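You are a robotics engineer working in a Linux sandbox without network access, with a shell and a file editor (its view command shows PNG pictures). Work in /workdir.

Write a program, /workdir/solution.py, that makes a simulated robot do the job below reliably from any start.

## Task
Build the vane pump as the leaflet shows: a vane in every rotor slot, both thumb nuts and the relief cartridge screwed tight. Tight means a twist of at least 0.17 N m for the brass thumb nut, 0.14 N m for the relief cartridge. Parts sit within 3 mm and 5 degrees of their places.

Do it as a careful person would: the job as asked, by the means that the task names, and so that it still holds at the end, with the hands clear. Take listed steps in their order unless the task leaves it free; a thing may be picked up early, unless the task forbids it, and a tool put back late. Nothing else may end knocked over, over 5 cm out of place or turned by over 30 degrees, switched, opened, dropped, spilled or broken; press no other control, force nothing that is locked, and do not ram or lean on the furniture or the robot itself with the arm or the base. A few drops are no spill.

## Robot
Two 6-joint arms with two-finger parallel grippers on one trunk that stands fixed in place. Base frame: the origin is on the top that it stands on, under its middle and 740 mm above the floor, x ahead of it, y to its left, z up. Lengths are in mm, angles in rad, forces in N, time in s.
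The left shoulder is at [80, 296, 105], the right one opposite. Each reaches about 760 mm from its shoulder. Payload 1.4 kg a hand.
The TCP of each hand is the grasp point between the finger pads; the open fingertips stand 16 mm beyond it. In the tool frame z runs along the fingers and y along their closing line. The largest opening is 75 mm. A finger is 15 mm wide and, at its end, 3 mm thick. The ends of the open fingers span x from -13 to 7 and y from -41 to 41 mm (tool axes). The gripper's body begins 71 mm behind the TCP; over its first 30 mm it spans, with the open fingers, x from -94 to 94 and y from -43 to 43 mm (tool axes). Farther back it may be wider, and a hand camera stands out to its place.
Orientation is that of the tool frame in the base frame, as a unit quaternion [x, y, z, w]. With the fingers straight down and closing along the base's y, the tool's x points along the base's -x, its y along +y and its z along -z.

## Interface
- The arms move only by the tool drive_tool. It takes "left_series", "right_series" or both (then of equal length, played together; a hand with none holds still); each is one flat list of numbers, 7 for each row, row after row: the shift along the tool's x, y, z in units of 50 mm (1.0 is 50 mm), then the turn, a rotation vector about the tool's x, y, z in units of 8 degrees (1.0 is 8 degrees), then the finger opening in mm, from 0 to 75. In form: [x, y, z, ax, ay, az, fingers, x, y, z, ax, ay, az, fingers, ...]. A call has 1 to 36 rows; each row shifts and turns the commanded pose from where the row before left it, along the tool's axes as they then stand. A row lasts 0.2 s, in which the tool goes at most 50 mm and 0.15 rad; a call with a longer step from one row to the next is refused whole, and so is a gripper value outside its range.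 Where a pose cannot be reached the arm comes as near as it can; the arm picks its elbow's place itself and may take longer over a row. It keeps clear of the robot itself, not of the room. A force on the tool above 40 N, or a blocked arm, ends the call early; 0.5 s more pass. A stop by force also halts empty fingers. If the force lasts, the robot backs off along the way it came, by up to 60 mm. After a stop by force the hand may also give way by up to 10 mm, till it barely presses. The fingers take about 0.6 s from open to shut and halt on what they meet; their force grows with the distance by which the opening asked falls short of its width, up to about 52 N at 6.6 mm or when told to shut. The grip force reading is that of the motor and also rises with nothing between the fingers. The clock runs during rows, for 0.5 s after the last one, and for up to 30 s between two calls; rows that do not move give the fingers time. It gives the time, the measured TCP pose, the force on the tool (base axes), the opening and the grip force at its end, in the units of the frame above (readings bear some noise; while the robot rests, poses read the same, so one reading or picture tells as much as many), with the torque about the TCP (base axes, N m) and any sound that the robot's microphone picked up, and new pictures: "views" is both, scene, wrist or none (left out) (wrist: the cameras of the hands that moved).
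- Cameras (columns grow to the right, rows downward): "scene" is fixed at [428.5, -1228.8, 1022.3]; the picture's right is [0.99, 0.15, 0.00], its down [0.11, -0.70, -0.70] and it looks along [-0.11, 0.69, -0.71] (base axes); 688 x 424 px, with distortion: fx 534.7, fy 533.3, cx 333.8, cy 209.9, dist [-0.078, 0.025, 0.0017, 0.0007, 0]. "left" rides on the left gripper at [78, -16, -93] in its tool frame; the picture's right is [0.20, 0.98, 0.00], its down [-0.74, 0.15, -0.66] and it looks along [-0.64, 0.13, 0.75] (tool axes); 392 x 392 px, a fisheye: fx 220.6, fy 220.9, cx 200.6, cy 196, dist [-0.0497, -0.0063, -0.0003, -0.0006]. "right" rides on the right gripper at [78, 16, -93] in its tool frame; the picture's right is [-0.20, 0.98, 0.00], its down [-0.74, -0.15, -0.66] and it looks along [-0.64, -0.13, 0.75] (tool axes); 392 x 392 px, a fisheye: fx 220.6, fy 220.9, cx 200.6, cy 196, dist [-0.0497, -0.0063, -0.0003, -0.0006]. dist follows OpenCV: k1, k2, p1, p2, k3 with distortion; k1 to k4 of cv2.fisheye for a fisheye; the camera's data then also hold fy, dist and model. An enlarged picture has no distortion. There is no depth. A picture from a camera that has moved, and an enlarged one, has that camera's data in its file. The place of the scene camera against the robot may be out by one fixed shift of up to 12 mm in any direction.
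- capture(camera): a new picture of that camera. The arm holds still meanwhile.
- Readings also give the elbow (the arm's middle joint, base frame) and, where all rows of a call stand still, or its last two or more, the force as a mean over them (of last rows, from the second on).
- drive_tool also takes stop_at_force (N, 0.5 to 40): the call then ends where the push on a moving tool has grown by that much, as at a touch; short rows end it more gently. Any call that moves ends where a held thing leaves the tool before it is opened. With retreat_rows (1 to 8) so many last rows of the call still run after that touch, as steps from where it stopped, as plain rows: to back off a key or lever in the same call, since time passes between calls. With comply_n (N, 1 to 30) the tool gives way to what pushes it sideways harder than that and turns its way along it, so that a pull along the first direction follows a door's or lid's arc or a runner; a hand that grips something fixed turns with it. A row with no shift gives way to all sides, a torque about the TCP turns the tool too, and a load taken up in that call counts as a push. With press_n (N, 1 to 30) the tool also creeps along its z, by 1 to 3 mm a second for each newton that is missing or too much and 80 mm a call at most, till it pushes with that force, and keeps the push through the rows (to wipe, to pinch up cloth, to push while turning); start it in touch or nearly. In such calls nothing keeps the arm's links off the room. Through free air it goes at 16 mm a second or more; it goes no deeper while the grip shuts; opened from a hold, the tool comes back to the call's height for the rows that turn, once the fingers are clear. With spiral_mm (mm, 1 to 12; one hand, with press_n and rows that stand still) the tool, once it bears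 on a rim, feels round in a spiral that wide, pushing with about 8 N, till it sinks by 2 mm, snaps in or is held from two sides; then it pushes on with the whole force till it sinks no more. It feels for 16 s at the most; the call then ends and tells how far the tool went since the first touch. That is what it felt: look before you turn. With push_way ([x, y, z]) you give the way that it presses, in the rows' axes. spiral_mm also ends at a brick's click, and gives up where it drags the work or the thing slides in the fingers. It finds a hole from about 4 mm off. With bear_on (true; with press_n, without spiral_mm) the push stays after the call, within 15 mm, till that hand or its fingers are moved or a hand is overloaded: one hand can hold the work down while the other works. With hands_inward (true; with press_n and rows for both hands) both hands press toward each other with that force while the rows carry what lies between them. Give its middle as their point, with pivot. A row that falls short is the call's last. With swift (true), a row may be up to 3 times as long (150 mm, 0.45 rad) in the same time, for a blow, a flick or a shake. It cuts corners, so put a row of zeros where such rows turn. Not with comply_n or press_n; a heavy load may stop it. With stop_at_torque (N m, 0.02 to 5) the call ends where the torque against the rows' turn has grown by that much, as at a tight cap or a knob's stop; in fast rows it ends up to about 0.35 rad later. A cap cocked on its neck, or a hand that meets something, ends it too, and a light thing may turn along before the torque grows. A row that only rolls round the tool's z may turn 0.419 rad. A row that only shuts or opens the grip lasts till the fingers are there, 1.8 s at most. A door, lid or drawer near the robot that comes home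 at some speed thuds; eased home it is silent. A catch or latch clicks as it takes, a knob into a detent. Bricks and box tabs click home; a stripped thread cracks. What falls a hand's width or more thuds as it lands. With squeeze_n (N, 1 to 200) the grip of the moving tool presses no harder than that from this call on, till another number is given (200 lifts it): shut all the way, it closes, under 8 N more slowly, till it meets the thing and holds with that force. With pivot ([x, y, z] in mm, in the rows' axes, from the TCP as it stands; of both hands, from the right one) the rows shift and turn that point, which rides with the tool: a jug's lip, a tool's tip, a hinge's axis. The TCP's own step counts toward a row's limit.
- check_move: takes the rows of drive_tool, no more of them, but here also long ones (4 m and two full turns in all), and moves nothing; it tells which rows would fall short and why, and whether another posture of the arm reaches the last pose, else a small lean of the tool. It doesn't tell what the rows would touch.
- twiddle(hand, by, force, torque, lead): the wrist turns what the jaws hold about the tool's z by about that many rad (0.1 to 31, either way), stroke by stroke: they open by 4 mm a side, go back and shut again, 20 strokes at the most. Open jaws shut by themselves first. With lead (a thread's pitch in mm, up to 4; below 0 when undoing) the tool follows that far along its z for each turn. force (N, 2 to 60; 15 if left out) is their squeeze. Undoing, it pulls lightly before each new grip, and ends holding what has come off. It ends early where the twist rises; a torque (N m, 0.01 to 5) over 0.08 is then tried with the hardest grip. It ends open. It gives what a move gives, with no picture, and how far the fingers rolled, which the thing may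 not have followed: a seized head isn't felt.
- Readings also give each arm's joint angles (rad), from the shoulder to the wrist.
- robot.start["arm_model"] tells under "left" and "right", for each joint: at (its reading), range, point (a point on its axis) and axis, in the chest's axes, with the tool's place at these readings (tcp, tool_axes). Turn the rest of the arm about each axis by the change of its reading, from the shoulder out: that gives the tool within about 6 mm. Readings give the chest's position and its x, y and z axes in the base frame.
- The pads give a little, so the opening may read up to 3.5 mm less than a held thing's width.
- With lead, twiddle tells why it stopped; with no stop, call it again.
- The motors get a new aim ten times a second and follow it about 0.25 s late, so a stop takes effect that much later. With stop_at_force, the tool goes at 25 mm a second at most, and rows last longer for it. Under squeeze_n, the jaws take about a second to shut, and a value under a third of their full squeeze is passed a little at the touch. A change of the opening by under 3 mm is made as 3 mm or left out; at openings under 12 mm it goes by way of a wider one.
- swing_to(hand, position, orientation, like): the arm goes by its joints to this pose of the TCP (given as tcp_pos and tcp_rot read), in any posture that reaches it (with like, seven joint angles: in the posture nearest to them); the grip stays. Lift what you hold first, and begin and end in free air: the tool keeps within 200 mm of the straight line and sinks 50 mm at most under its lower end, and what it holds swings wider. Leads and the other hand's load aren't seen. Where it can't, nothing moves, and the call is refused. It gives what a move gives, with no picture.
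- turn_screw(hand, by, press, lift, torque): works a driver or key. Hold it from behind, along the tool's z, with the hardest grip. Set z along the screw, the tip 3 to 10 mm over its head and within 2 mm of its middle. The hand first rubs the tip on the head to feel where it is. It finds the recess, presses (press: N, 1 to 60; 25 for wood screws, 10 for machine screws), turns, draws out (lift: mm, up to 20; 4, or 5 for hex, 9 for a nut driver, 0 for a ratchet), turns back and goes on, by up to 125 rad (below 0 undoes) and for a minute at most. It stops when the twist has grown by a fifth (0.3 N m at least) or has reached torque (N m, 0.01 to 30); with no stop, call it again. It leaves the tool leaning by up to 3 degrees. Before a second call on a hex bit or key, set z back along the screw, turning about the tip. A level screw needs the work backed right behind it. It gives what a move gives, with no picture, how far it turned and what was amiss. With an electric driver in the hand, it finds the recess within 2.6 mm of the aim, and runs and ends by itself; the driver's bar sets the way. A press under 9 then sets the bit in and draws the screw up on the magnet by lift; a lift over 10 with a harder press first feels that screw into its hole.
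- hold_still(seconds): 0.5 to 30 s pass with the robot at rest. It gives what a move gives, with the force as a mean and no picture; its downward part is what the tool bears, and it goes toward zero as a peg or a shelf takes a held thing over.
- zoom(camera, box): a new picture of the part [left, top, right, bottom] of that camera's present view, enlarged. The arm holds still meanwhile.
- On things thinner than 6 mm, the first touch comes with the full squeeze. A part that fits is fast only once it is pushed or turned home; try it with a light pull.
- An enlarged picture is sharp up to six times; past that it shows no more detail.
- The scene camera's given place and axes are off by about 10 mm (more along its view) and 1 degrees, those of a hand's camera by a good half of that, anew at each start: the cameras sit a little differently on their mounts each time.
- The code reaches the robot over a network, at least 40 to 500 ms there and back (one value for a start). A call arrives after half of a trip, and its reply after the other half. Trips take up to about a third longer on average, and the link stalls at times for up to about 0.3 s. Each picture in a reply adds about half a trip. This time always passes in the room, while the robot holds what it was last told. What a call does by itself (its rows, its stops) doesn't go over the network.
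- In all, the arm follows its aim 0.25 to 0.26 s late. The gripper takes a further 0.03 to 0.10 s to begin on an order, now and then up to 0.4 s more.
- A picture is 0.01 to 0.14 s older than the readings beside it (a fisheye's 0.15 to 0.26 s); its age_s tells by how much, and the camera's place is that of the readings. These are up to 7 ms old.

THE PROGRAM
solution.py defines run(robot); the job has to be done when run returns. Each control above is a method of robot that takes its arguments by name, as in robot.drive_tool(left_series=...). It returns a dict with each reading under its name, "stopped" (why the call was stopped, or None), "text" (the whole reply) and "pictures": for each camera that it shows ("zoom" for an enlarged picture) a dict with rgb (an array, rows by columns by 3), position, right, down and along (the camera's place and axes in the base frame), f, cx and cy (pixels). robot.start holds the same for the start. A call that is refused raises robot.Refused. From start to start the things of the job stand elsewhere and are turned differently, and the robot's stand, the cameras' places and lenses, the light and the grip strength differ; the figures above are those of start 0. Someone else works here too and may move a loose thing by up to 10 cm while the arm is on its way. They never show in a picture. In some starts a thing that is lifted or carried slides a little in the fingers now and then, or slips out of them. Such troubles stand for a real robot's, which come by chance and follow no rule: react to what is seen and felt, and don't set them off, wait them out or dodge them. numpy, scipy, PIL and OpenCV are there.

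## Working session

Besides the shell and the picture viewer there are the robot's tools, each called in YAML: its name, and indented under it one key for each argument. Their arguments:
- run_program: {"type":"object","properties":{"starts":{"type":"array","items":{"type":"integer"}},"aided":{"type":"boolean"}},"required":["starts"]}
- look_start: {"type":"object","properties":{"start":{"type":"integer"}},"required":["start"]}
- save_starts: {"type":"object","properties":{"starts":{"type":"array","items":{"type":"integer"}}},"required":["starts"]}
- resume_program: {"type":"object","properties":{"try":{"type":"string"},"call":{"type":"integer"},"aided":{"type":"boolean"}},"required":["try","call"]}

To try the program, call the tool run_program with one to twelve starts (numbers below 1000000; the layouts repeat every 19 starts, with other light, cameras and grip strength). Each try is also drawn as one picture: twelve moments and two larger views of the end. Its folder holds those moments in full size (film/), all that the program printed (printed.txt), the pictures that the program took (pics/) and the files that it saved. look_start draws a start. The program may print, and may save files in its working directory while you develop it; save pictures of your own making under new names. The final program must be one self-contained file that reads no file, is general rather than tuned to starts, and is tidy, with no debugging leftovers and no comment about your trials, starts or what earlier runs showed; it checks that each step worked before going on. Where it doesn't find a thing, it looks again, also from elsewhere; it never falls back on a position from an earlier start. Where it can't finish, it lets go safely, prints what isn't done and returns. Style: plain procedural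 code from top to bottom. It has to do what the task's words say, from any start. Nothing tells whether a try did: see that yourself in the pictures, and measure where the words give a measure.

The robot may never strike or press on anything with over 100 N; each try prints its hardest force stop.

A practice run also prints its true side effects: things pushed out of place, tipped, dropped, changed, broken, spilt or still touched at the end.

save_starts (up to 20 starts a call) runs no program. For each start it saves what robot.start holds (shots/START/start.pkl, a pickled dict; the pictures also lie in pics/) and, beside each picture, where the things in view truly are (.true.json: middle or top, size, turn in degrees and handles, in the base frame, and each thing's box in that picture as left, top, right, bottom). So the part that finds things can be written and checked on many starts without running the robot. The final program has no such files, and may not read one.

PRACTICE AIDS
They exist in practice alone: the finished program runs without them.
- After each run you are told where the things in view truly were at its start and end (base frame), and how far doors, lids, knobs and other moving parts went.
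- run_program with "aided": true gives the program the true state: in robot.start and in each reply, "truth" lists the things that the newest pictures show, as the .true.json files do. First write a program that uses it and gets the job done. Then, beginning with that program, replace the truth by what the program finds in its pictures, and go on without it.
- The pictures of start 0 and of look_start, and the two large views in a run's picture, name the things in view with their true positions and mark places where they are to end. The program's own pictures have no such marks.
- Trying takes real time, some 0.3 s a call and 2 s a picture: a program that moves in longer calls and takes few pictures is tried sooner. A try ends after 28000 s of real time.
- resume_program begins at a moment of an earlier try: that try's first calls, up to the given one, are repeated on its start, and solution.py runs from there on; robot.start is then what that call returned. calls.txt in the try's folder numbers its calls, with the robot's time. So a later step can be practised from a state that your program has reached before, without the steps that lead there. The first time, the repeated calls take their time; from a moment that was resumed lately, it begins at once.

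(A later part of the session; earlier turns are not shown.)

```bash
cd /workdir; ls; ls src dev; wc -l src/*.py; cat runs/016_start12/log.txt | cut -c1-220 | tail -80
```

```text
dev
mont.py
pics
runs
shots
solution.py
src
start0
v
dev:
__pycache__
cart.pkl
dv.py
fing.pkl
fing2.pkl
kin.pkl
leaf.pkl
lib0.py
nut.pkl
ortho.py
pl.pkl
pumpobs.pkl
pumpobs2.pkl
pumpobs3.pkl
pumpobs4.pkl
run.py
t1.py
t10.py
t11.py
t12.py
t13.py
t14.py
t15.py
t16.py
t17.py
t18.py
t19.py
t2.py
t20.py
t21.py
t3.py
t4.py
t5.py
t6.py
t7.py
t8.py
t9.py

src:
a_geo.py
b_shapes.py
c_vision.py
d_arm.py
e_plan.py
f_look.py
g_find.py
h_hand.py
i_job.py
  211 src/a_geo.py
  154 src/b_shapes.py
  181 src/c_vision.py
  152 src/d_arm.py
  242 src/e_plan.py
  239 src/f_look.py
   71 src/g_find.py
  190 src/h_hand.py
  122 src/i_job.py
 1562 total
 159.2 restored 159.5 159.2
 159.2 yaws 7.6000000000000005 4.6000000000000005
 159.2 [([387.0, -182.0, 44.0], -89.0, 0, [23.0, 65.0])]
 171.7 #1 relief cartridge r f1259 score 0.56 len 2774 [-0.89  0.39 -0.48  0.19  0.19  4.87]
 180.6  half F [6.9, 1.5, 1.9] Tq [0.14, 0.07, 0.11] lag [ -6. -25.  20. -17. -11. -30.] w 25.1 12.6 []
 184.6 stroke 0 z -0.48 F [5.0, -0.3, 0.4] Tq [0.06, -0.08, 0.1] lag [  4. -26.  19. -17.  -2. -33.] w 25.1 12.6 [] [([387.0, -182.0, 43.0], 101.0, 0, [22.0, 64.0])]
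 194.5 #2 relief cartridge r f1235 score 0.55 len 2680 [ 0.97  0.19  0.34  0.2   0.03 -2.97]
 208.2  half F [6.0, 1.3, 2.2] Tq [0.14, 0.07, 0.07] lag [ -5. -24.  23. -23. -13. -32.] w 24.8 12.2 []
 212.2 stroke 1 z -0.14 F [4.6, -0.2, 1.2] Tq [0.11, -0.13, 0.11] lag [  6. -28.  27. -31.  -4. -34.] w 24.8 12.6 [] [([387.0, -182.0, 42.0], -70.0, 0, [21.0, 63.0])]
 222.6 #3 relief cartridge r f1232 score 0.56 len 2747 [-0.27  0.03 -1.36  0.15 -0.07  5.47]
 237.6  half F [3.5, 1.7, 1.8] Tq [0.13, -0.15, 0.06] lag [ -5. -24.  26. -28. -13. -25.] w 24.8 12.6 []
 241.6 stroke 2 z -1.49 F [2.7, -0.1, 1.0] Tq [0.01, -0.25, 0.12] lag [  6. -29.  30. -31.  -7. -42.] w 25.1 12.8 [] [([387.0, -182.0, 42.0], 122.0, 0, [21.0, 63.0])]
 251.6 #4 relief cartridge r f1228 score 0.55 len 2764 [-0.3  -0.18 -0.23  0.18 -0.08 -0.06]
 267.8  half F [6.2, 1.7, 3.6] Tq [0.03, 0.16, 0.06] lag [ -3. -27.  37. -34. -14. -32.] w 24.6 14.5 []
 271.9 stroke 3 z -1.73 F [3.4, -0.7, 2.1] Tq [0.08, -0.14, 0.07] lag [ 10. -27.  34. -38.  -9. -37.] w 24.8 14.4 [] [([387.0, -182.0, 41.0], -48.0, 0, [20.0, 62.0])]
 271.9 CHECKPOINT s3 call 137
 281.9 #5 relief cartridge r f1240 score 0.54 len 2470 [-0.09  0.2  -1.03  0.11  0.01  9.78]
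 298.1  half F [5.8, 1.0, 2.5] Tq [0.11, 0.01, 0.09] lag [ -1. -29.  40. -29. -16. -35.] w 25.1 11.6 []
 302.1 stroke 4 z -2.76 F [3.2, -0.9, 2.0] Tq [0.12, -0.14, 0.1] lag [ 13. -27.  34. -40.  -4. -41.] w 25.1 13.0 [] [([387.0, -182.0, 40.0], 143.0, 0, [19.0, 61.0])]
 312.4 #6 relief cartridge r f1225 score 0.55 len 2779 [ 0.11 -0.19 -0.42  0.18 -0.    2.72]
 328.6  half F [5.7, 2.0, 2.2] Tq [0.14, -0.1, 0.07] lag [ -3. -38.  49. -49. -20. -37.] w 24.8 12.4 []
 332.6 stroke 5 z -3.18 F [4.3, -0.6, 2.4] Tq [0.04, -0.1, 0.06] lag [ 12. -37.  43. -43. -18. -52.] w 24.8 12.0 [] [([387.0, -182.0, 40.0], -26.0, 0, [19.0, 61.0])]
 332.6 CHECKPOINT s5 call 169
 342.6 #7 relief cartridge r f1262 score 0.56 len 2485 [-0.35  0.24 -0.31  0.19  0.01 -3.97]
 358.7  half F [5.4, 2.4, 2.8] Tq [0.0, 0.05, 0.15] lag [ -2. -35.  50. -40. -14. -44.] w 25.1 10.1 []
 362.7 stroke 6 z -3.49 F [3.8, -0.7, 2.4] Tq [0.0, -0.16, 0.3] lag [  9. -33.  46. -45.   1. -70.] w 24.8 15.1 [] [([387.0, -182.0, 39.0], -89.0, 0, [18.0, 60.0])]
 372.8 #8 relief cartridge r f1242 score 0.56 len 2763 [ 0.63 -0.17 -0.51  0.1  -0.06  4.63]
 389.0  half F [5.3, 1.1, 2.7] Tq [0.05, 0.04, 0.21] lag [ -3. -47.  64. -52. -18. -52.] w 25.1 12.1 []
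 393.0 stroke 7 z -4.00 F [3.9, -1.0, 1.7] Tq [0.03, -0.11, 0.23] lag [ 14. -34.  40. -42.  -4. -67.] w 25.1 12.4 [] [([387.0, -182.0, 39.0], -89.0, 0, [18.0, 60.0])]
 393.0 CHECKPOINT s7 call 201
 403.2 #9 relief cartridge r f1240 score 0.55 len 2773 [-0.14  0.14 -0.2   0.16 -0.04  4.39]
 419.2  half F [6.0, 3.2, 2.4] Tq [0.03, 0.09, 0.26] lag [ -2. -50.  65. -54. -18. -53.] w 25.1 11.9 []
 425.8 Traceback (most recent call last):
  File "<string>", line 73, in run
  File "solution.py", line 50, in body
    turn(yaws[n:],-1.3,-1.6);log('stroke',k,'z %.2f'%(p[2]-z0),*state(arm),tr(arm,name))
    ~~~~^^^^^^^^^^^^^^^^^^^^
  File "solution.py", line 32, in turn
    return follow(arm,[joints_for(arm,Tof(a,dz)) for a,dz in zip(yaws,np.linspace(dz0,dz1,len(yaws)))],**o)
  File "/workdir/src/e_plan.py", line 167, in follow
    return send(arm, aims, grip, **options)
  File "<string>", line 32, in send
  File "/workdir/src/d_arm.py", line 139, in send
    raise Trouble('the %s arm was stopped: %s' % (arm.name, reply['stopped']))
<run_path>.Trouble: the right arm was stopped: stopped in row 15 (right hand): the held thing left the tool; the commanded pose is now the measured one

 425.8 cpu 6.042756206
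```

```bash
cd /workdir; cat solution.py; cat dev/run.py
```

```text
exec(open('/workdir/dev/run.py').read())
def stroke_yaws(arm,thing,p,G):
    room=room_for(arm,thing.kind.width+14,[thing],0);room.hand=hand_balls(arm,thing.kind.width+14)
    yaws=np.arange(0,2*PI,.1);Q=[joints_for(arm,shift(*p)@rot_z(a)@G) for a in yaws]
    ok=[slack(arm,q)>.025 and gaps(arm,q,room).min()>2 for q in Q]
    best=[];cur=[]
    for k in range(2*len(yaws)):
        cur=cur+[k*.1] if ok[k%len(yaws)] else []
        if len(cur)>len(best): best=cur
    return np.array(best[::-1])-.0168*0
def tr(arm,name):
    r=world.robot.zoom(camera=arm.name,box=[100,150,300,350])
    return [(t['centre'],t['yaw'],t['tilt'],t['foot_top_z']) for t in r['truth'] if name in t['name'] and t['centre'][2]>20]
def state(arm):
    r=world.reply
    return 'F',r[arm.name+'_contact_force'],'Tq',r[arm.name+'_ft_torque'],'lag',((arm.aim-arm.read)*1000).round(),'w',arm.width,r[arm.name+'_gripper_force'],[v for k,v in r.items() if 'sound' in k or 'hear' in k]
def body(robot):
    nutcase=START==2
    ck=restore(robot,'015_start2/ck_nut.pkl' if nutcase else '015_start12/ck_stood.pkl')
    arm=world.arms[1]
    if nutcase:
        thing=arm.held;p=(hand_pose(arm)@thing.in_hand)[:3,3];p[:2]=ck.seat[:2,3];name='nut'
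    else:
        thing=[t for t in world.things if t.kind is CARTRIDGE][0];p=thing.T[:3,3].copy();name='relief'
        for k,z in ((PLATE,BODY_TOP),(RING,PLATE_TOP),(COVER,RING_TOP)): new_thing(k,pump_pose()@shift(0,0,z),0)
        new_thing(NUT,pump_pose()@shift(40,0,COVER_TOP),0)
    kind=thing.kind;G=grasps_of(kind,(0,))[0].G
    yaws=stroke_yaws(arm,thing,p,G);log('yaws',yaws[0],yaws[-1])
    if not nutcase: del world.things[-4:]
    def Tof(a,dz=0): return shift(*p)@shift(0,0,dz)@rot_z(a)@G
    def turn(yaws,dz0,dz1,**o):
        return follow(arm,[joints_for(arm,Tof(a,dz)) for a,dz in zip(yaws,np.linspace(dz0,dz1,len(yaws)))],**o)
    log(tr(arm,name))
    if nutcase:
        a0=yaw_of(hand_pose(arm)@inv(G));a0=yaws[0]-((yaws[0]-a0)%(2*PI))
        turn(yaws[yaws<a0],-1,-2);log('first',*state(arm),tr(arm,name));arm.held=None
    else:
        travel(arm,joints_for(arm,Tof(yaws[0],30)),40);line(arm,Tof(yaws[0]),6)
    z0=p[2]
    for k in range(16):
        if k or nutcase:
            send(arm,[arm.read+arm.bias]);set_grip(arm,kind.width+14)
            turn(yaws[::-1],0,0)
        thing.T=shift(*p);thing.rest=p[2];thing.seen_by=arm;world.belief_cov*=1e-6
        if sight_thing(arm,thing,4,.2): p=thing.T[:3,3].copy()
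        settle(arm,joints_for(arm,Tof(yaws[0])),(0,0,14),(1.,1.2,.025,.1))
        send(arm,[arm.aim],0,squeeze_n=15)
        n=len(yaws)//2
        turn(yaws[1:n],-1,-1.3);log(' half',*state(arm))
        turn(yaws[n:],-1.3,-1.6);log('stroke',k,'z %.2f'%(p[2]-z0),*state(arm),tr(arm,name))
        if k in (3,5,7,9,11): checkpoint('s%d'%k,p=p)
        if k>1 and abs(p[2]-zz[-2])<.15: break
        zz=(zz if k else [])+[p[2]]
    checkpoint('seated',p=p)
    send(arm,[arm.read+arm.bias]);set_grip(arm,kind.width+14)
    mid=yaws[len(yaws)//3]
    turn(yaws[::-1][yaws[::-1]<=mid],0,0)
    settle(arm,joints_for(arm,Tof(mid)),(0,0,14),(1.,1.2,.025,.1))
    send(arm,[arm.aim],0,squeeze_n=200)
    for k in range(30):
        turn([mid-.02*k,mid-.02*k],0,0);log('hard',k,'yaw %.3f'%(wrap(yaw_of(hand_pose(arm)@inv(G))-mid)),*state(arm),tr(arm,name))
    log(world.reply['text'][-300:])
run=guarded(body)
# shared by development programs
import sys,os,glob,pickle,time,json,traceback
for _f in sorted(glob.glob('/workdir/src/*.py')): exec(compile(open(_f).read(),_f,'exec'),globals())
np.set_printoptions(precision=2,suppress=True,linewidth=220)
START=int(os.getcwd().split('start')[-1].split('_')[0]) if 'start' in os.getcwd() else -1
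_log=open('log.txt','w') if START>=0 else sys.stdout
def log(*a): print('%6.1f'%getattr(world,'reply',{}).get('clock',0),*a,file=_log,flush=True)
KEEP=[];REC=[];NV=[0]
def pack(view): return dict(rgb=cv2.imencode('.png',view.rgb)[1],T=view.T,f=view.f,centre=view.centre)
def keep(tag,view,arm,**kw):
    NV[0]+=1
    with open('keep.pkl','ab') as f:
        pickle.dump(dict(tag=tag,n=NV[0],view=pack(view),h=arm.name,hand=hand_pose(arm),read=arm.read,play=arm.play,mount=arm.mount,width=arm.width,belief=world.belief,
          things=[(t.kind.name,t.T,t.doubt) for t in world.things],truth=world.reply.get('truth'),clock=world.reply['clock'],**kw),f)
def dump(**kw): pickle.dump(dict(rec=REC,**kw),open('data.pkl','wb'))
def truthT(t): return pose([t['centre'][0],t['centre'][1],t['foot_top_z'][0]],(0,0,t['yaw']*DEG))
def dt(A,B): return twist(inv(A)@B)*[1,1,1,57.3,57.3,57.3]
def note(tag,*a):
    if tag=='first':
        sights,pumps,leaflets=a
        log('pumps',[('%.2f'%p.score,int(p.length),p.T[:3,3].round(),round(yaw_of(p.T)/DEG)) for p in pumps])
        log('leafs',[('%.2f'%p.score,int(p.length),p.T[:3,3].round(),round(yaw_of(p.T)/DEG)) for p in leaflets])
        for (v,_),arm in zip(sights,world.arms+world.arms): keep('first',v,arm)
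    elif len(a)==4 and hasattr(a[1],'rgb'):
        arm,view,found,T=a
        keep(tag,view,arm,T=found.T,T0=T,score=found.score)
        log('#%d'%NV[0],tag,arm.name[0],'f%d'%view.f,'score %.2f'%found.score,'len %d'%found.length,dt(T,found.T))
    else: log(tag,*a)
_send=send
def send(arm,aims,grip=None,**o):
    r0,a0=arm.read,arm.aim
    r=_send(arm,aims,grip,**o)
    REC.append(dict(h=arm.name,a0=a0,aims=np.array(aims),r0=r0,r1=arm.read,heading=arm.heading,clock=r['clock'],o=o,F=r[arm.name+'_contact_force'],held=arm.held is not None))
    if r['stopped']: log('STOPPED',r['stopped'])
    return r
def start_things(n):
    out={}
    for f in glob.glob(f'/workdir/shots/{n%19}/pics/*.true.json'):
        for t in json.load(open(f))['things']: out[(t['name'],tuple(t.get('centre',t.get('top',[]))))]=t
    return list(out.values())
def guarded(body):
    def run(robot):
        try: body(robot)
        except Exception: log(traceback.format_exc());print(traceback.format_exc()[-700:])
        log('cpu',time.process_time());dump()
    return run
class Counting:
    def __init__(s,robot,n=0): s.r=robot;s.n=n;s.start=robot.start;s.Refused=robot.Refused
    def __getattr__(s,k):
        f=getattr(s.r,k)
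        def g(**kw):
            s.n+=1
            return f(**kw)
        return g
ALLK={k:v for k,v in globals().items() if isinstance(v,Record) and hasattr(v,'blocks')}
class Pk(pickle.Pickler):
    def persistent_id(s,o):
        if isinstance(o,Counting): return 'robot'
        if isinstance(o,Record):
            for k,v in ALLK.items():
                if o is v: return k
def checkpoint(name,**kw):
    with open(f'ck_{name}.pkl','wb') as f: Pk(f).dump((vars(world),world.robot.n,kw))
    log('CHECKPOINT',name,'call',world.robot.n)
def restore(robot,path):
    class Un(pickle.Unpickler):
        def persistent_load(s,k): return robot if k=='robot' else ALLK[k]
    w,robot.n,kw=Un(open('/workdir/runs/'+path,'rb')).load()
    vars(world).update(w);log('restored',robot.start['clock'],world.reply['clock'])
    return Record(**kw)
def guarded(body):
    def run(robot):
        try: body(Counting(robot))
        except Exception: log(traceback.format_exc());print(traceback.format_exc()[-500:])
        log('cpu',time.process_time());dump()
    return run
def from_truth():
    names={'plate':PLATE,'rotor':ROTOR,'cam ring':RING,'pump vane':VANE,'vane holder':HOLDER,'cover':COVER,'nut':NUT}
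    for t in start_things(START):
        for key,kind in names.items():
            if key in t['name']: new_thing(kind,truthT(t),12)
        if t['name']=='relief cartridge': new_thing(LYING_CARTRIDGE,pose(t['centre'],(0,0,t['yaw']*DEG+PI))@shift(12),12)
    for t in world.things:
        if t.kind is VANE: t.holder=([h for h in world.things if h.kind is HOLDER]+[None])[0]
        if t.kind is HOLDER: t.doubt=5
def truth_of(name): return [(t['centre'],t['yaw'],t['tilt']) for t in world.reply.get('truth',{}).get('things',[]) if name in t['name']] if isinstance(world.reply.get('truth'),dict) else [(t['centre'],t['yaw'],t['tilt']) for t in world.reply.get('truth') or [] if name in t['name']]
```

```bash
cd /workdir; cat runs/017_start2/log.txt | cut -c1-230 | tail -90
```

```text
 388.2 restored 388.2 388.2
 388.2 yaws 9.1 4.9
 388.2 [([295.0, -120.0, 101.0], -103.0, 0, [94.0, 107.0])]
 393.6 first F [4.3, 1.7, 3.3] Tq [-0.07, 0.0, 0.08] lag [  1. -12.  13. -19.  -3. -27.] w 23.5 52.5 [] [([295.0, -120.0, 101.0], 141.0, 0, [94.0, 107.0])]
 405.9 #1 thumb nut r f1462 score 0.49 len 3169 [-1.08 -0.61  0.46 -0.12  0.14 12.78]
 416.5  half F [-3.0, -2.1, 0.5] Tq [-0.09, 0.03, 0.08] lag [-13.  13. -13.  10.  14. -24.] w 24.1 12.0 []
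 421.6 stroke 0 z 0.46 F [3.7, 0.1, 1.2] Tq [0.02, -0.16, 0.06] lag [  3. -21.  14. -13.  11. -33.] w 24.1 11.7 [] [([295.0, -120.0, 100.0], -98.0, 0, [93.0, 106.0])]
 433.8 #2 thumb nut r f1462 score 0.49 len 3201 [-0.12  0.37 -0.8  -0.03  0.15 -1.51]
 442.1  half F [-4.0, -2.4, 0.1] Tq [0.01, 0.1, 0.09] lag [-12.  15. -12.   8.  15. -26.] w 24.1 12.1 []
 447.2 stroke 1 z -0.35 F [3.9, 0.5, 3.0] Tq [-0.08, -0.09, 0.06] lag [  0. -15.  10.  -9.  15. -29.] w 24.1 12.5 [] [([295.0, -120.0, 99.0], 24.0, 0, [93.0, 106.0])]
 459.4 #3 thumb nut r f1462 score 0.50 len 3290 [ 0.47  0.04 -0.29 -0.05  0.02  0.28]
 475.6  half F [-4.2, -4.1, 0.0] Tq [-0.01, -0.12, 0.04] lag [-12.  16. -15.   7.  12. -27.] w 24.1 13.7 []
 480.7 stroke 2 z -0.64 F [4.5, 0.0, 2.3] Tq [0.08, -0.13, 0.11] lag [ -0. -10.   6.  -4.  11. -24.] w 24.1 13.5 [] [([295.0, -120.0, 99.0], 144.0, 0, [92.0, 105.0])]
 493.1 #4 thumb nut r f1462 score 0.51 len 3241 [-0.27 -0.09 -0.93 -0.1   0.12  0.57]
 504.9  half F [-3.7, -3.5, 0.1] Tq [0.03, 0.06, 0.09] lag [-13.  22. -15.  10.  15. -27.] w 24.1 12.5 []
 510.1 stroke 3 z -1.57 F [4.2, -0.2, 1.8] Tq [0.06, -0.11, 0.08] lag [ -1. -11.  12. -11.  15. -25.] w 24.1 12.9 [] [([295.0, -120.0, 98.0], -94.0, 0, [91.0, 104.0])]
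 510.1 CHECKPOINT s3 call 305
 522.3 #5 thumb nut r f1462 score 0.48 len 3235 [  0.05   0.15  -1.02  -0.17   0.18 -12.15]
 530.7  half F [-3.9, -4.3, 0.2] Tq [0.01, -0.05, 0.07] lag [-13.  18. -16.  11.  15. -26.] w 24.1 9.5 []
 535.8 stroke 4 z -2.59 F [4.8, 0.9, 3.1] Tq [-0.05, -0.11, 0.08] lag [ -0. -10.   7.  -5.  16. -29.] w 24.1 9.7 [] [([295.0, -120.0, 97.0], 30.0, 0, [91.0, 104.0])]
 548.0 #6 thumb nut r f1462 score 0.50 len 3198 [ 0.1   0.19 -0.16  0.05  0.12 -9.09]
 560.8  half F [-3.5, -2.8, 0.1] Tq [0.03, 0.12, 0.04] lag [-13.  24. -21.  18.  15. -25.] w 23.8 12.4 []
 565.9 stroke 5 z -2.75 F [3.5, -0.5, 3.3] Tq [0.02, -0.1, 0.08] lag [ -1.  -7.   4.  -6.  18. -22.] w 23.8 12.5 [] [([295.0, -120.0, 97.0], 150.0, 0, [90.0, 103.0])]
 565.9 CHECKPOINT s5 call 329
 578.6 #7 thumb nut r f1462 score 0.49 len 3259 [-0.4  -0.59 -1.13 -0.2   0.2  -8.86]
 594.6  half F [-4.9, -3.7, -0.1] Tq [0.02, 0.01, 0.04] lag [-12.  22. -24.  28.  12. -29.] w 24.1 12.3 []
 599.8 stroke 6 z -3.88 F [5.2, -0.9, 1.0] Tq [0.07, -0.06, 0.09] lag [  1. -11.   3.  -4.  23. -25.] w 23.8 12.1 [] [([295.0, -120.0, 96.0], -88.0, 0, [89.0, 102.0])]
 612.0 #8 thumb nut r f1462 score 0.49 len 3251 [ 0.45  0.53 -0.09 -0.08  0.09 -6.01]
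 628.0  half F [-5.3, -3.2, 0.1] Tq [-0.08, -0.07, 0.06] lag [-14.  24. -23.  19.  17. -25.] w 24.1 14.1 []
 633.1 stroke 7 z -3.97 F [5.3, 0.0, 2.2] Tq [0.03, -0.08, 0.08] lag [ -3.  -5.   1.  -3.  22. -21.] w 24.1 14.4 [] [([295.0, -120.0, 95.0], 32.0, 0, [89.0, 102.0])]
 633.1 CHECKPOINT s7 call 363
 646.1 #9 thumb nut r f1462 score 0.49 len 3233 [ 0.03 -0.03 -0.95 -0.07  0.06 -5.86]
 662.5  half F [-2.9, -2.8, -0.8] Tq [-0.05, 0.01, 0.09] lag [-13.  30. -34.  36.  15. -19.] w 24.1 12.7 []
 667.6 stroke 8 z -4.92 F [4.7, 0.2, 1.7] Tq [0.06, -0.01, 0.14] lag [ -4.  -4.  -6.  10.  16. -33.] w 24.1 13.1 [] [([295.0, -120.0, 95.0], -118.0, 0, [88.0, 101.0])]
 680.3 #10 thumb nut r f1462 score 0.49 len 3243 [-0.18 -0.54 -0.46 -0.14  0.06 -6.16]
 695.4  half F [-5.0, -3.3, -0.2] Tq [0.04, -0.03, 0.17] lag [-14.  28. -32.  25.  15. -32.] w 24.1 12.9 []
 700.5 stroke 9 z -5.37 F [5.0, 1.3, 0.6] Tq [-0.07, -0.04, 0.18] lag [ -4.  -3.  -8.  11.  18. -34.] w 24.1 13.2 [] [([295.0, -120.0, 95.0], -120.0, 0, [88.0, 101.0])]
 700.5 CHECKPOINT s9 call 396
 713.2 #11 thumb nut r f1462 score 0.50 len 3241 [ 0.81 -0.87 -0.04 -0.24  0.16 -8.6 ]
 729.5  half F [-5.0, -3.6, -1.2] Tq [0.08, -0.01, 0.16] lag [-16.  28. -34.  29.  12. -25.] w 24.1 13.1 []
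 734.7 stroke 10 z -5.41 F [4.1, 0.3, 1.9] Tq [0.03, -0.01, 0.2] lag [ -6.  -4.  -7.  11.  15. -34.] w 24.1 12.5 [] [([295.0, -120.0, 95.0], -122.0, 0, [88.0, 101.0])]
 747.4 #12 thumb nut r f1462 score 0.50 len 3214 [-0.41  1.73  0.19 -0.09 -0.07 -9.65]
 763.4  half F [-4.0, -4.0, 1.4] Tq [0.08, 0.05, 0.17] lag [-16.  29. -39.  31.  19. -32.] w 24.1 13.2 []
 768.5 stroke 11 z -5.22 F [4.1, 0.2, 2.3] Tq [-0.07, -0.01, 0.17] lag [ -4.   5. -16.  17.  22. -26.] w 24.1 12.9 [] [([295.0, -120.0, 95.0], -129.0, 0, [88.0, 101.0])]
 768.5 CHECKPOINT s11 call 430
 768.5 CHECKPOINT seated call 430
 788.9 hard 0 yaw -0.006 F [-4.5, -3.2, -0.3] Tq [0.06, -0.09, -0.06] lag [-15.  29. -43.  35.  25.  25.] w 23.5 51.5 [] [([295.0, -120.0, 95.0], -129.0, 0, [88.0, 101.0])]
 790.4 hard 1 yaw -0.006 F [-3.6, -3.1, -1.3] Tq [0.05, 0.0, 0.14] lag [-16.  28. -43.  32.  23. -15.] w 23.5 52.3 [] [([295.0, -120.0, 95.0], -129.0, 0, [88.0, 101.0])]
 791.7 hard 2 yaw -0.012 F [-4.5, -4.5, -0.3] Tq [0.01, 0.03, 0.22] lag [-17.  28. -42.  31.  23. -28.] w 23.5 51.9 [] [([295.0, -120.0, 95.0], -129.0, 0, [88.0, 101.0])]
 793.1 hard 3 yaw -0.026 F [-3.4, -2.8, 0.5] Tq [-0.03, 0.13, 0.3] lag [-18.  26. -40.  29.  23. -33.] w 23.5 52.2 [] [([295.0, -120.0, 95.0], -130.0, 0, [88.0, 101.0])]
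 794.5 hard 4 yaw -0.042 F [-2.7, -4.0, -0.5] Tq [-0.05, 0.17, 0.3] lag [-18.  27. -41.  29.  23. -37.] w 23.5 51.9 [] [([295.0, -120.0, 95.0], -130.0, 0, [88.0, 101.0])]
 795.9 hard 5 yaw -0.060 F [-2.8, -4.4, -0.1] Tq [-0.02, 0.14, 0.35] lag [-19.  26. -40.  29.  23. -38.] w 23.5 51.9 [] [([295.0, -120.0, 95.0], -131.0, 0, [88.0, 101.0])]
 797.2 hard 6 yaw -0.080 F [-1.1, -1.9, -0.5] Tq [-0.06, 0.29, 0.38] lag [-19.  26. -40.  30.  23. -38.] w 23.5 51.9 [] [([295.0, -120.0, 95.0], -131.0, 0, [88.0, 101.0])]
 798.6 hard 7 yaw -0.099 F [-1.8, -2.7, -0.4] Tq [-0.12, 0.25, 0.34] lag [-20.  27. -42.  30.  23. -38.] w 23.5 52.0 [] [([295.0, -120.0, 95.0], -131.0, 0, [88.0, 101.0])]
 799.9 hard 8 yaw -0.118 F [-3.8, -3.9, 0.5] Tq [-0.04, 0.09, 0.33] lag [-19.  28. -42.  32.  21. -40.] w 23.5 52.1 [] [([295.0, -120.0, 95.0], -132.0, 0, [88.0, 101.0])]
 801.4 hard 9 yaw -0.134 F [-2.6, -3.3, 0.3] Tq [-0.04, 0.15, 0.39] lag [-20.  27. -42.  32.  21. -44.] w 23.5 52.0 [] [([295.0, -120.0, 95.0], -132.0, 0, [88.0, 101.0])]
 802.8 hard 10 yaw -0.159 F [-3.5, -3.8, -0.7] Tq [-0.04, 0.12, 0.39] lag [-19.  26. -40.  31.  21. -40.] w 23.5 52.0 [] [([295.0, -120.0, 95.0], -133.0, 0, [88.0, 101.0])]
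 804.2 hard 11 yaw -0.169 F [-2.4, -2.9, 0.1] Tq [-0.07, 0.19, 0.38] lag [-20.  27. -41.  31.  20. -48.] w 23.5 51.6 [] [([295.0, -120.0, 95.0], -134.0, 0, [88.0, 101.0])]
 805.5 hard 12 yaw -0.192 F [-2.8, -4.2, -0.4] Tq [-0.04, 0.1, 0.39] lag [-20.  26. -41.  31.  20. -46.] w 23.5 51.5 [] [([295.0, -120.0, 95.0], -135.0, 0, [88.0, 101.0])]
 806.9 hard 13 yaw -0.215 F [-3.1, -4.6, 0.4] Tq [-0.01, 0.09, 0.42] lag [-19.  27. -41.  33.  20. -43.] w 23.5 52.0 [] [([295.0, -120.0, 95.0], -135.0, 0, [88.0, 101.0])]
 808.2 hard 14 yaw -0.232 F [-1.0, -2.4, -0.2] Tq [-0.05, 0.24, 0.46] lag [-20.  27. -42.  33.  20. -46.] w 23.5 51.9 [] [([295.0, -120.0, 95.0], -136.0, 0, [88.0, 101.0])]
 809.6 hard 15 yaw -0.248 F [-2.2, -1.2, -0.2] Tq [-0.09, 0.16, 0.43] lag [-19.  29. -43.  36.  18. -50.] w 23.5 52.0 [] [([295.0, -120.0, 95.0], -137.0, 0, [88.0, 101.0])]
 811.0 hard 16 yaw -0.267 F [-1.1, -2.1, 0.4] Tq [-0.06, 0.27, 0.46] lag [-19.  29. -44.  36.  18. -51.] w 23.5 51.7 [] [([295.0, -120.0, 95.0], -138.0, 0, [88.0, 101.0])]
 812.5 hard 17 yaw -0.287 F [-1.7, -2.4, 0.5] Tq [-0.07, 0.25, 0.47] lag [-19.  30. -45.  38.  18. -51.] w 23.5 52.6 [] [([295.0, -120.0, 95.0], -138.0, 0, [88.0, 101.0])]
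 813.9 hard 18 yaw -0.307 F [-2.1, -2.1, -0.6] Tq [-0.1, 0.14, 0.47] lag [-19.  32. -46.  39.  18. -51.] w 23.5 52.8 [] [([295.0, -120.0, 95.0], -139.0, 0, [88.0, 101.0])]
 815.3 hard 19 yaw -0.325 F [-1.6, -1.4, 0.9] Tq [-0.1, 0.17, 0.48] lag [-19.  33. -47.  39.  18. -53.] w 23.5 52.0 [] [([295.0, -120.0, 95.0], -140.0, 0, [88.0, 101.0])]
 816.6 hard 20 yaw -0.345 F [-1.6, -3.4, 0.3] Tq [-0.02, 0.22, 0.53] lag [-19.  35. -49.  41.  18. -53.] w 23.5 52.3 [] [([295.0, -120.0, 95.0], -140.0, 0, [88.0, 101.0])]
 818.1 hard 21 yaw -0.368 F [-2.7, -2.2, -1.0] Tq [-0.03, 0.19, 0.49] lag [-19.  30. -44.  37.  18. -50.] w 23.5 52.1 [] [([295.0, -120.0, 95.0], -141.0, 0, [88.0, 101.0])]
 819.4 hard 22 yaw -0.379 F [-2.0, -1.8, 0.0] Tq [-0.03, 0.11, 0.51] lag [-20.  30. -44.  37.  18. -58.] w 23.5 51.4 [] [([295.0, -120.0, 95.0], -142.0, 0, [88.0, 101.0])]
 820.8 hard 23 yaw -0.397 F [-2.5, -2.5, -0.6] Tq [0.02, 0.18, 0.48] lag [-21.  31. -45.  37.  18. -60.] w 23.5 52.0 [] [([295.0, -120.0, 95.0], -142.0, 0, [88.0, 101.0])]
 822.2 hard 24 yaw -0.421 F [-1.4, -3.5, -0.2] Tq [0.08, 0.27, 0.53] lag [-20.  31. -45.  40.  19. -56.] w 23.5 52.1 [] [([295.0, -120.0, 95.0], -143.0, 0, [88.0, 101.0])]
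 823.6 hard 25 yaw -0.446 F [1.1, -1.3, -0.7] Tq [0.03, 0.18, 0.48] lag [-20.  30. -45.  39.  19. -51.] w 23.5 51.7 [] [([295.0, -120.0, 95.0], -143.0, 0, [88.0, 101.0])]
 825.0 hard 26 yaw -0.473 F [-2.6, -3.3, 1.0] Tq [0.14, 0.17, 0.45] lag [-20.  28. -42.  37.  21. -44.] w 23.5 52.2 [] [([295.0, -120.0, 95.0], -144.0, 0, [88.0, 101.0])]
 826.3 hard 27 yaw -0.489 F [-2.2, -1.7, -0.9] Tq [0.01, 0.12, 0.45] lag [-20.  29. -43.  37.  21. -48.] w 23.5 52.1 [] [([295.0, -120.0, 95.0], -144.0, 0, [88.0, 101.0])]
 827.7 hard 28 yaw -0.511 F [-1.2, -2.0, 0.1] Tq [0.01, 0.19, 0.45] lag [-20.  27. -41.  35.  21. -46.] w 23.5 51.7 [] [([295.0, -120.0, 95.0], -144.0, 0, [88.0, 101.0])]
 829.0 hard 29 yaw -0.538 F [-1.4, -1.5, 0.0] Tq [0.06, 0.11, 0.45] lag [-19.  28. -42.  37.  21. -40.] w 23.5 52.0 [] [([295.0, -120.0, 95.0], -145.0, 0, [88.0, 101.0])]
 829.0 h: 23.5
right_gripper_force: 52.0
right_joint angles: [0.67, 0.232, 0.0, 1.639, 1.243, 1.545, -0.141]
right_elbow: [123.0, -249.9, 362.1]
right joints allow a turn about the tool's z of: [2.269, -2.094]
chest position: [0.1, 0.1, 105.1]
chest axes: [[1.0, 0.0, 0.0], [0.0, 1.0, 0.0], [0.0, 0.0, 1.0]]
 829.0 cpu 8.400123576
```

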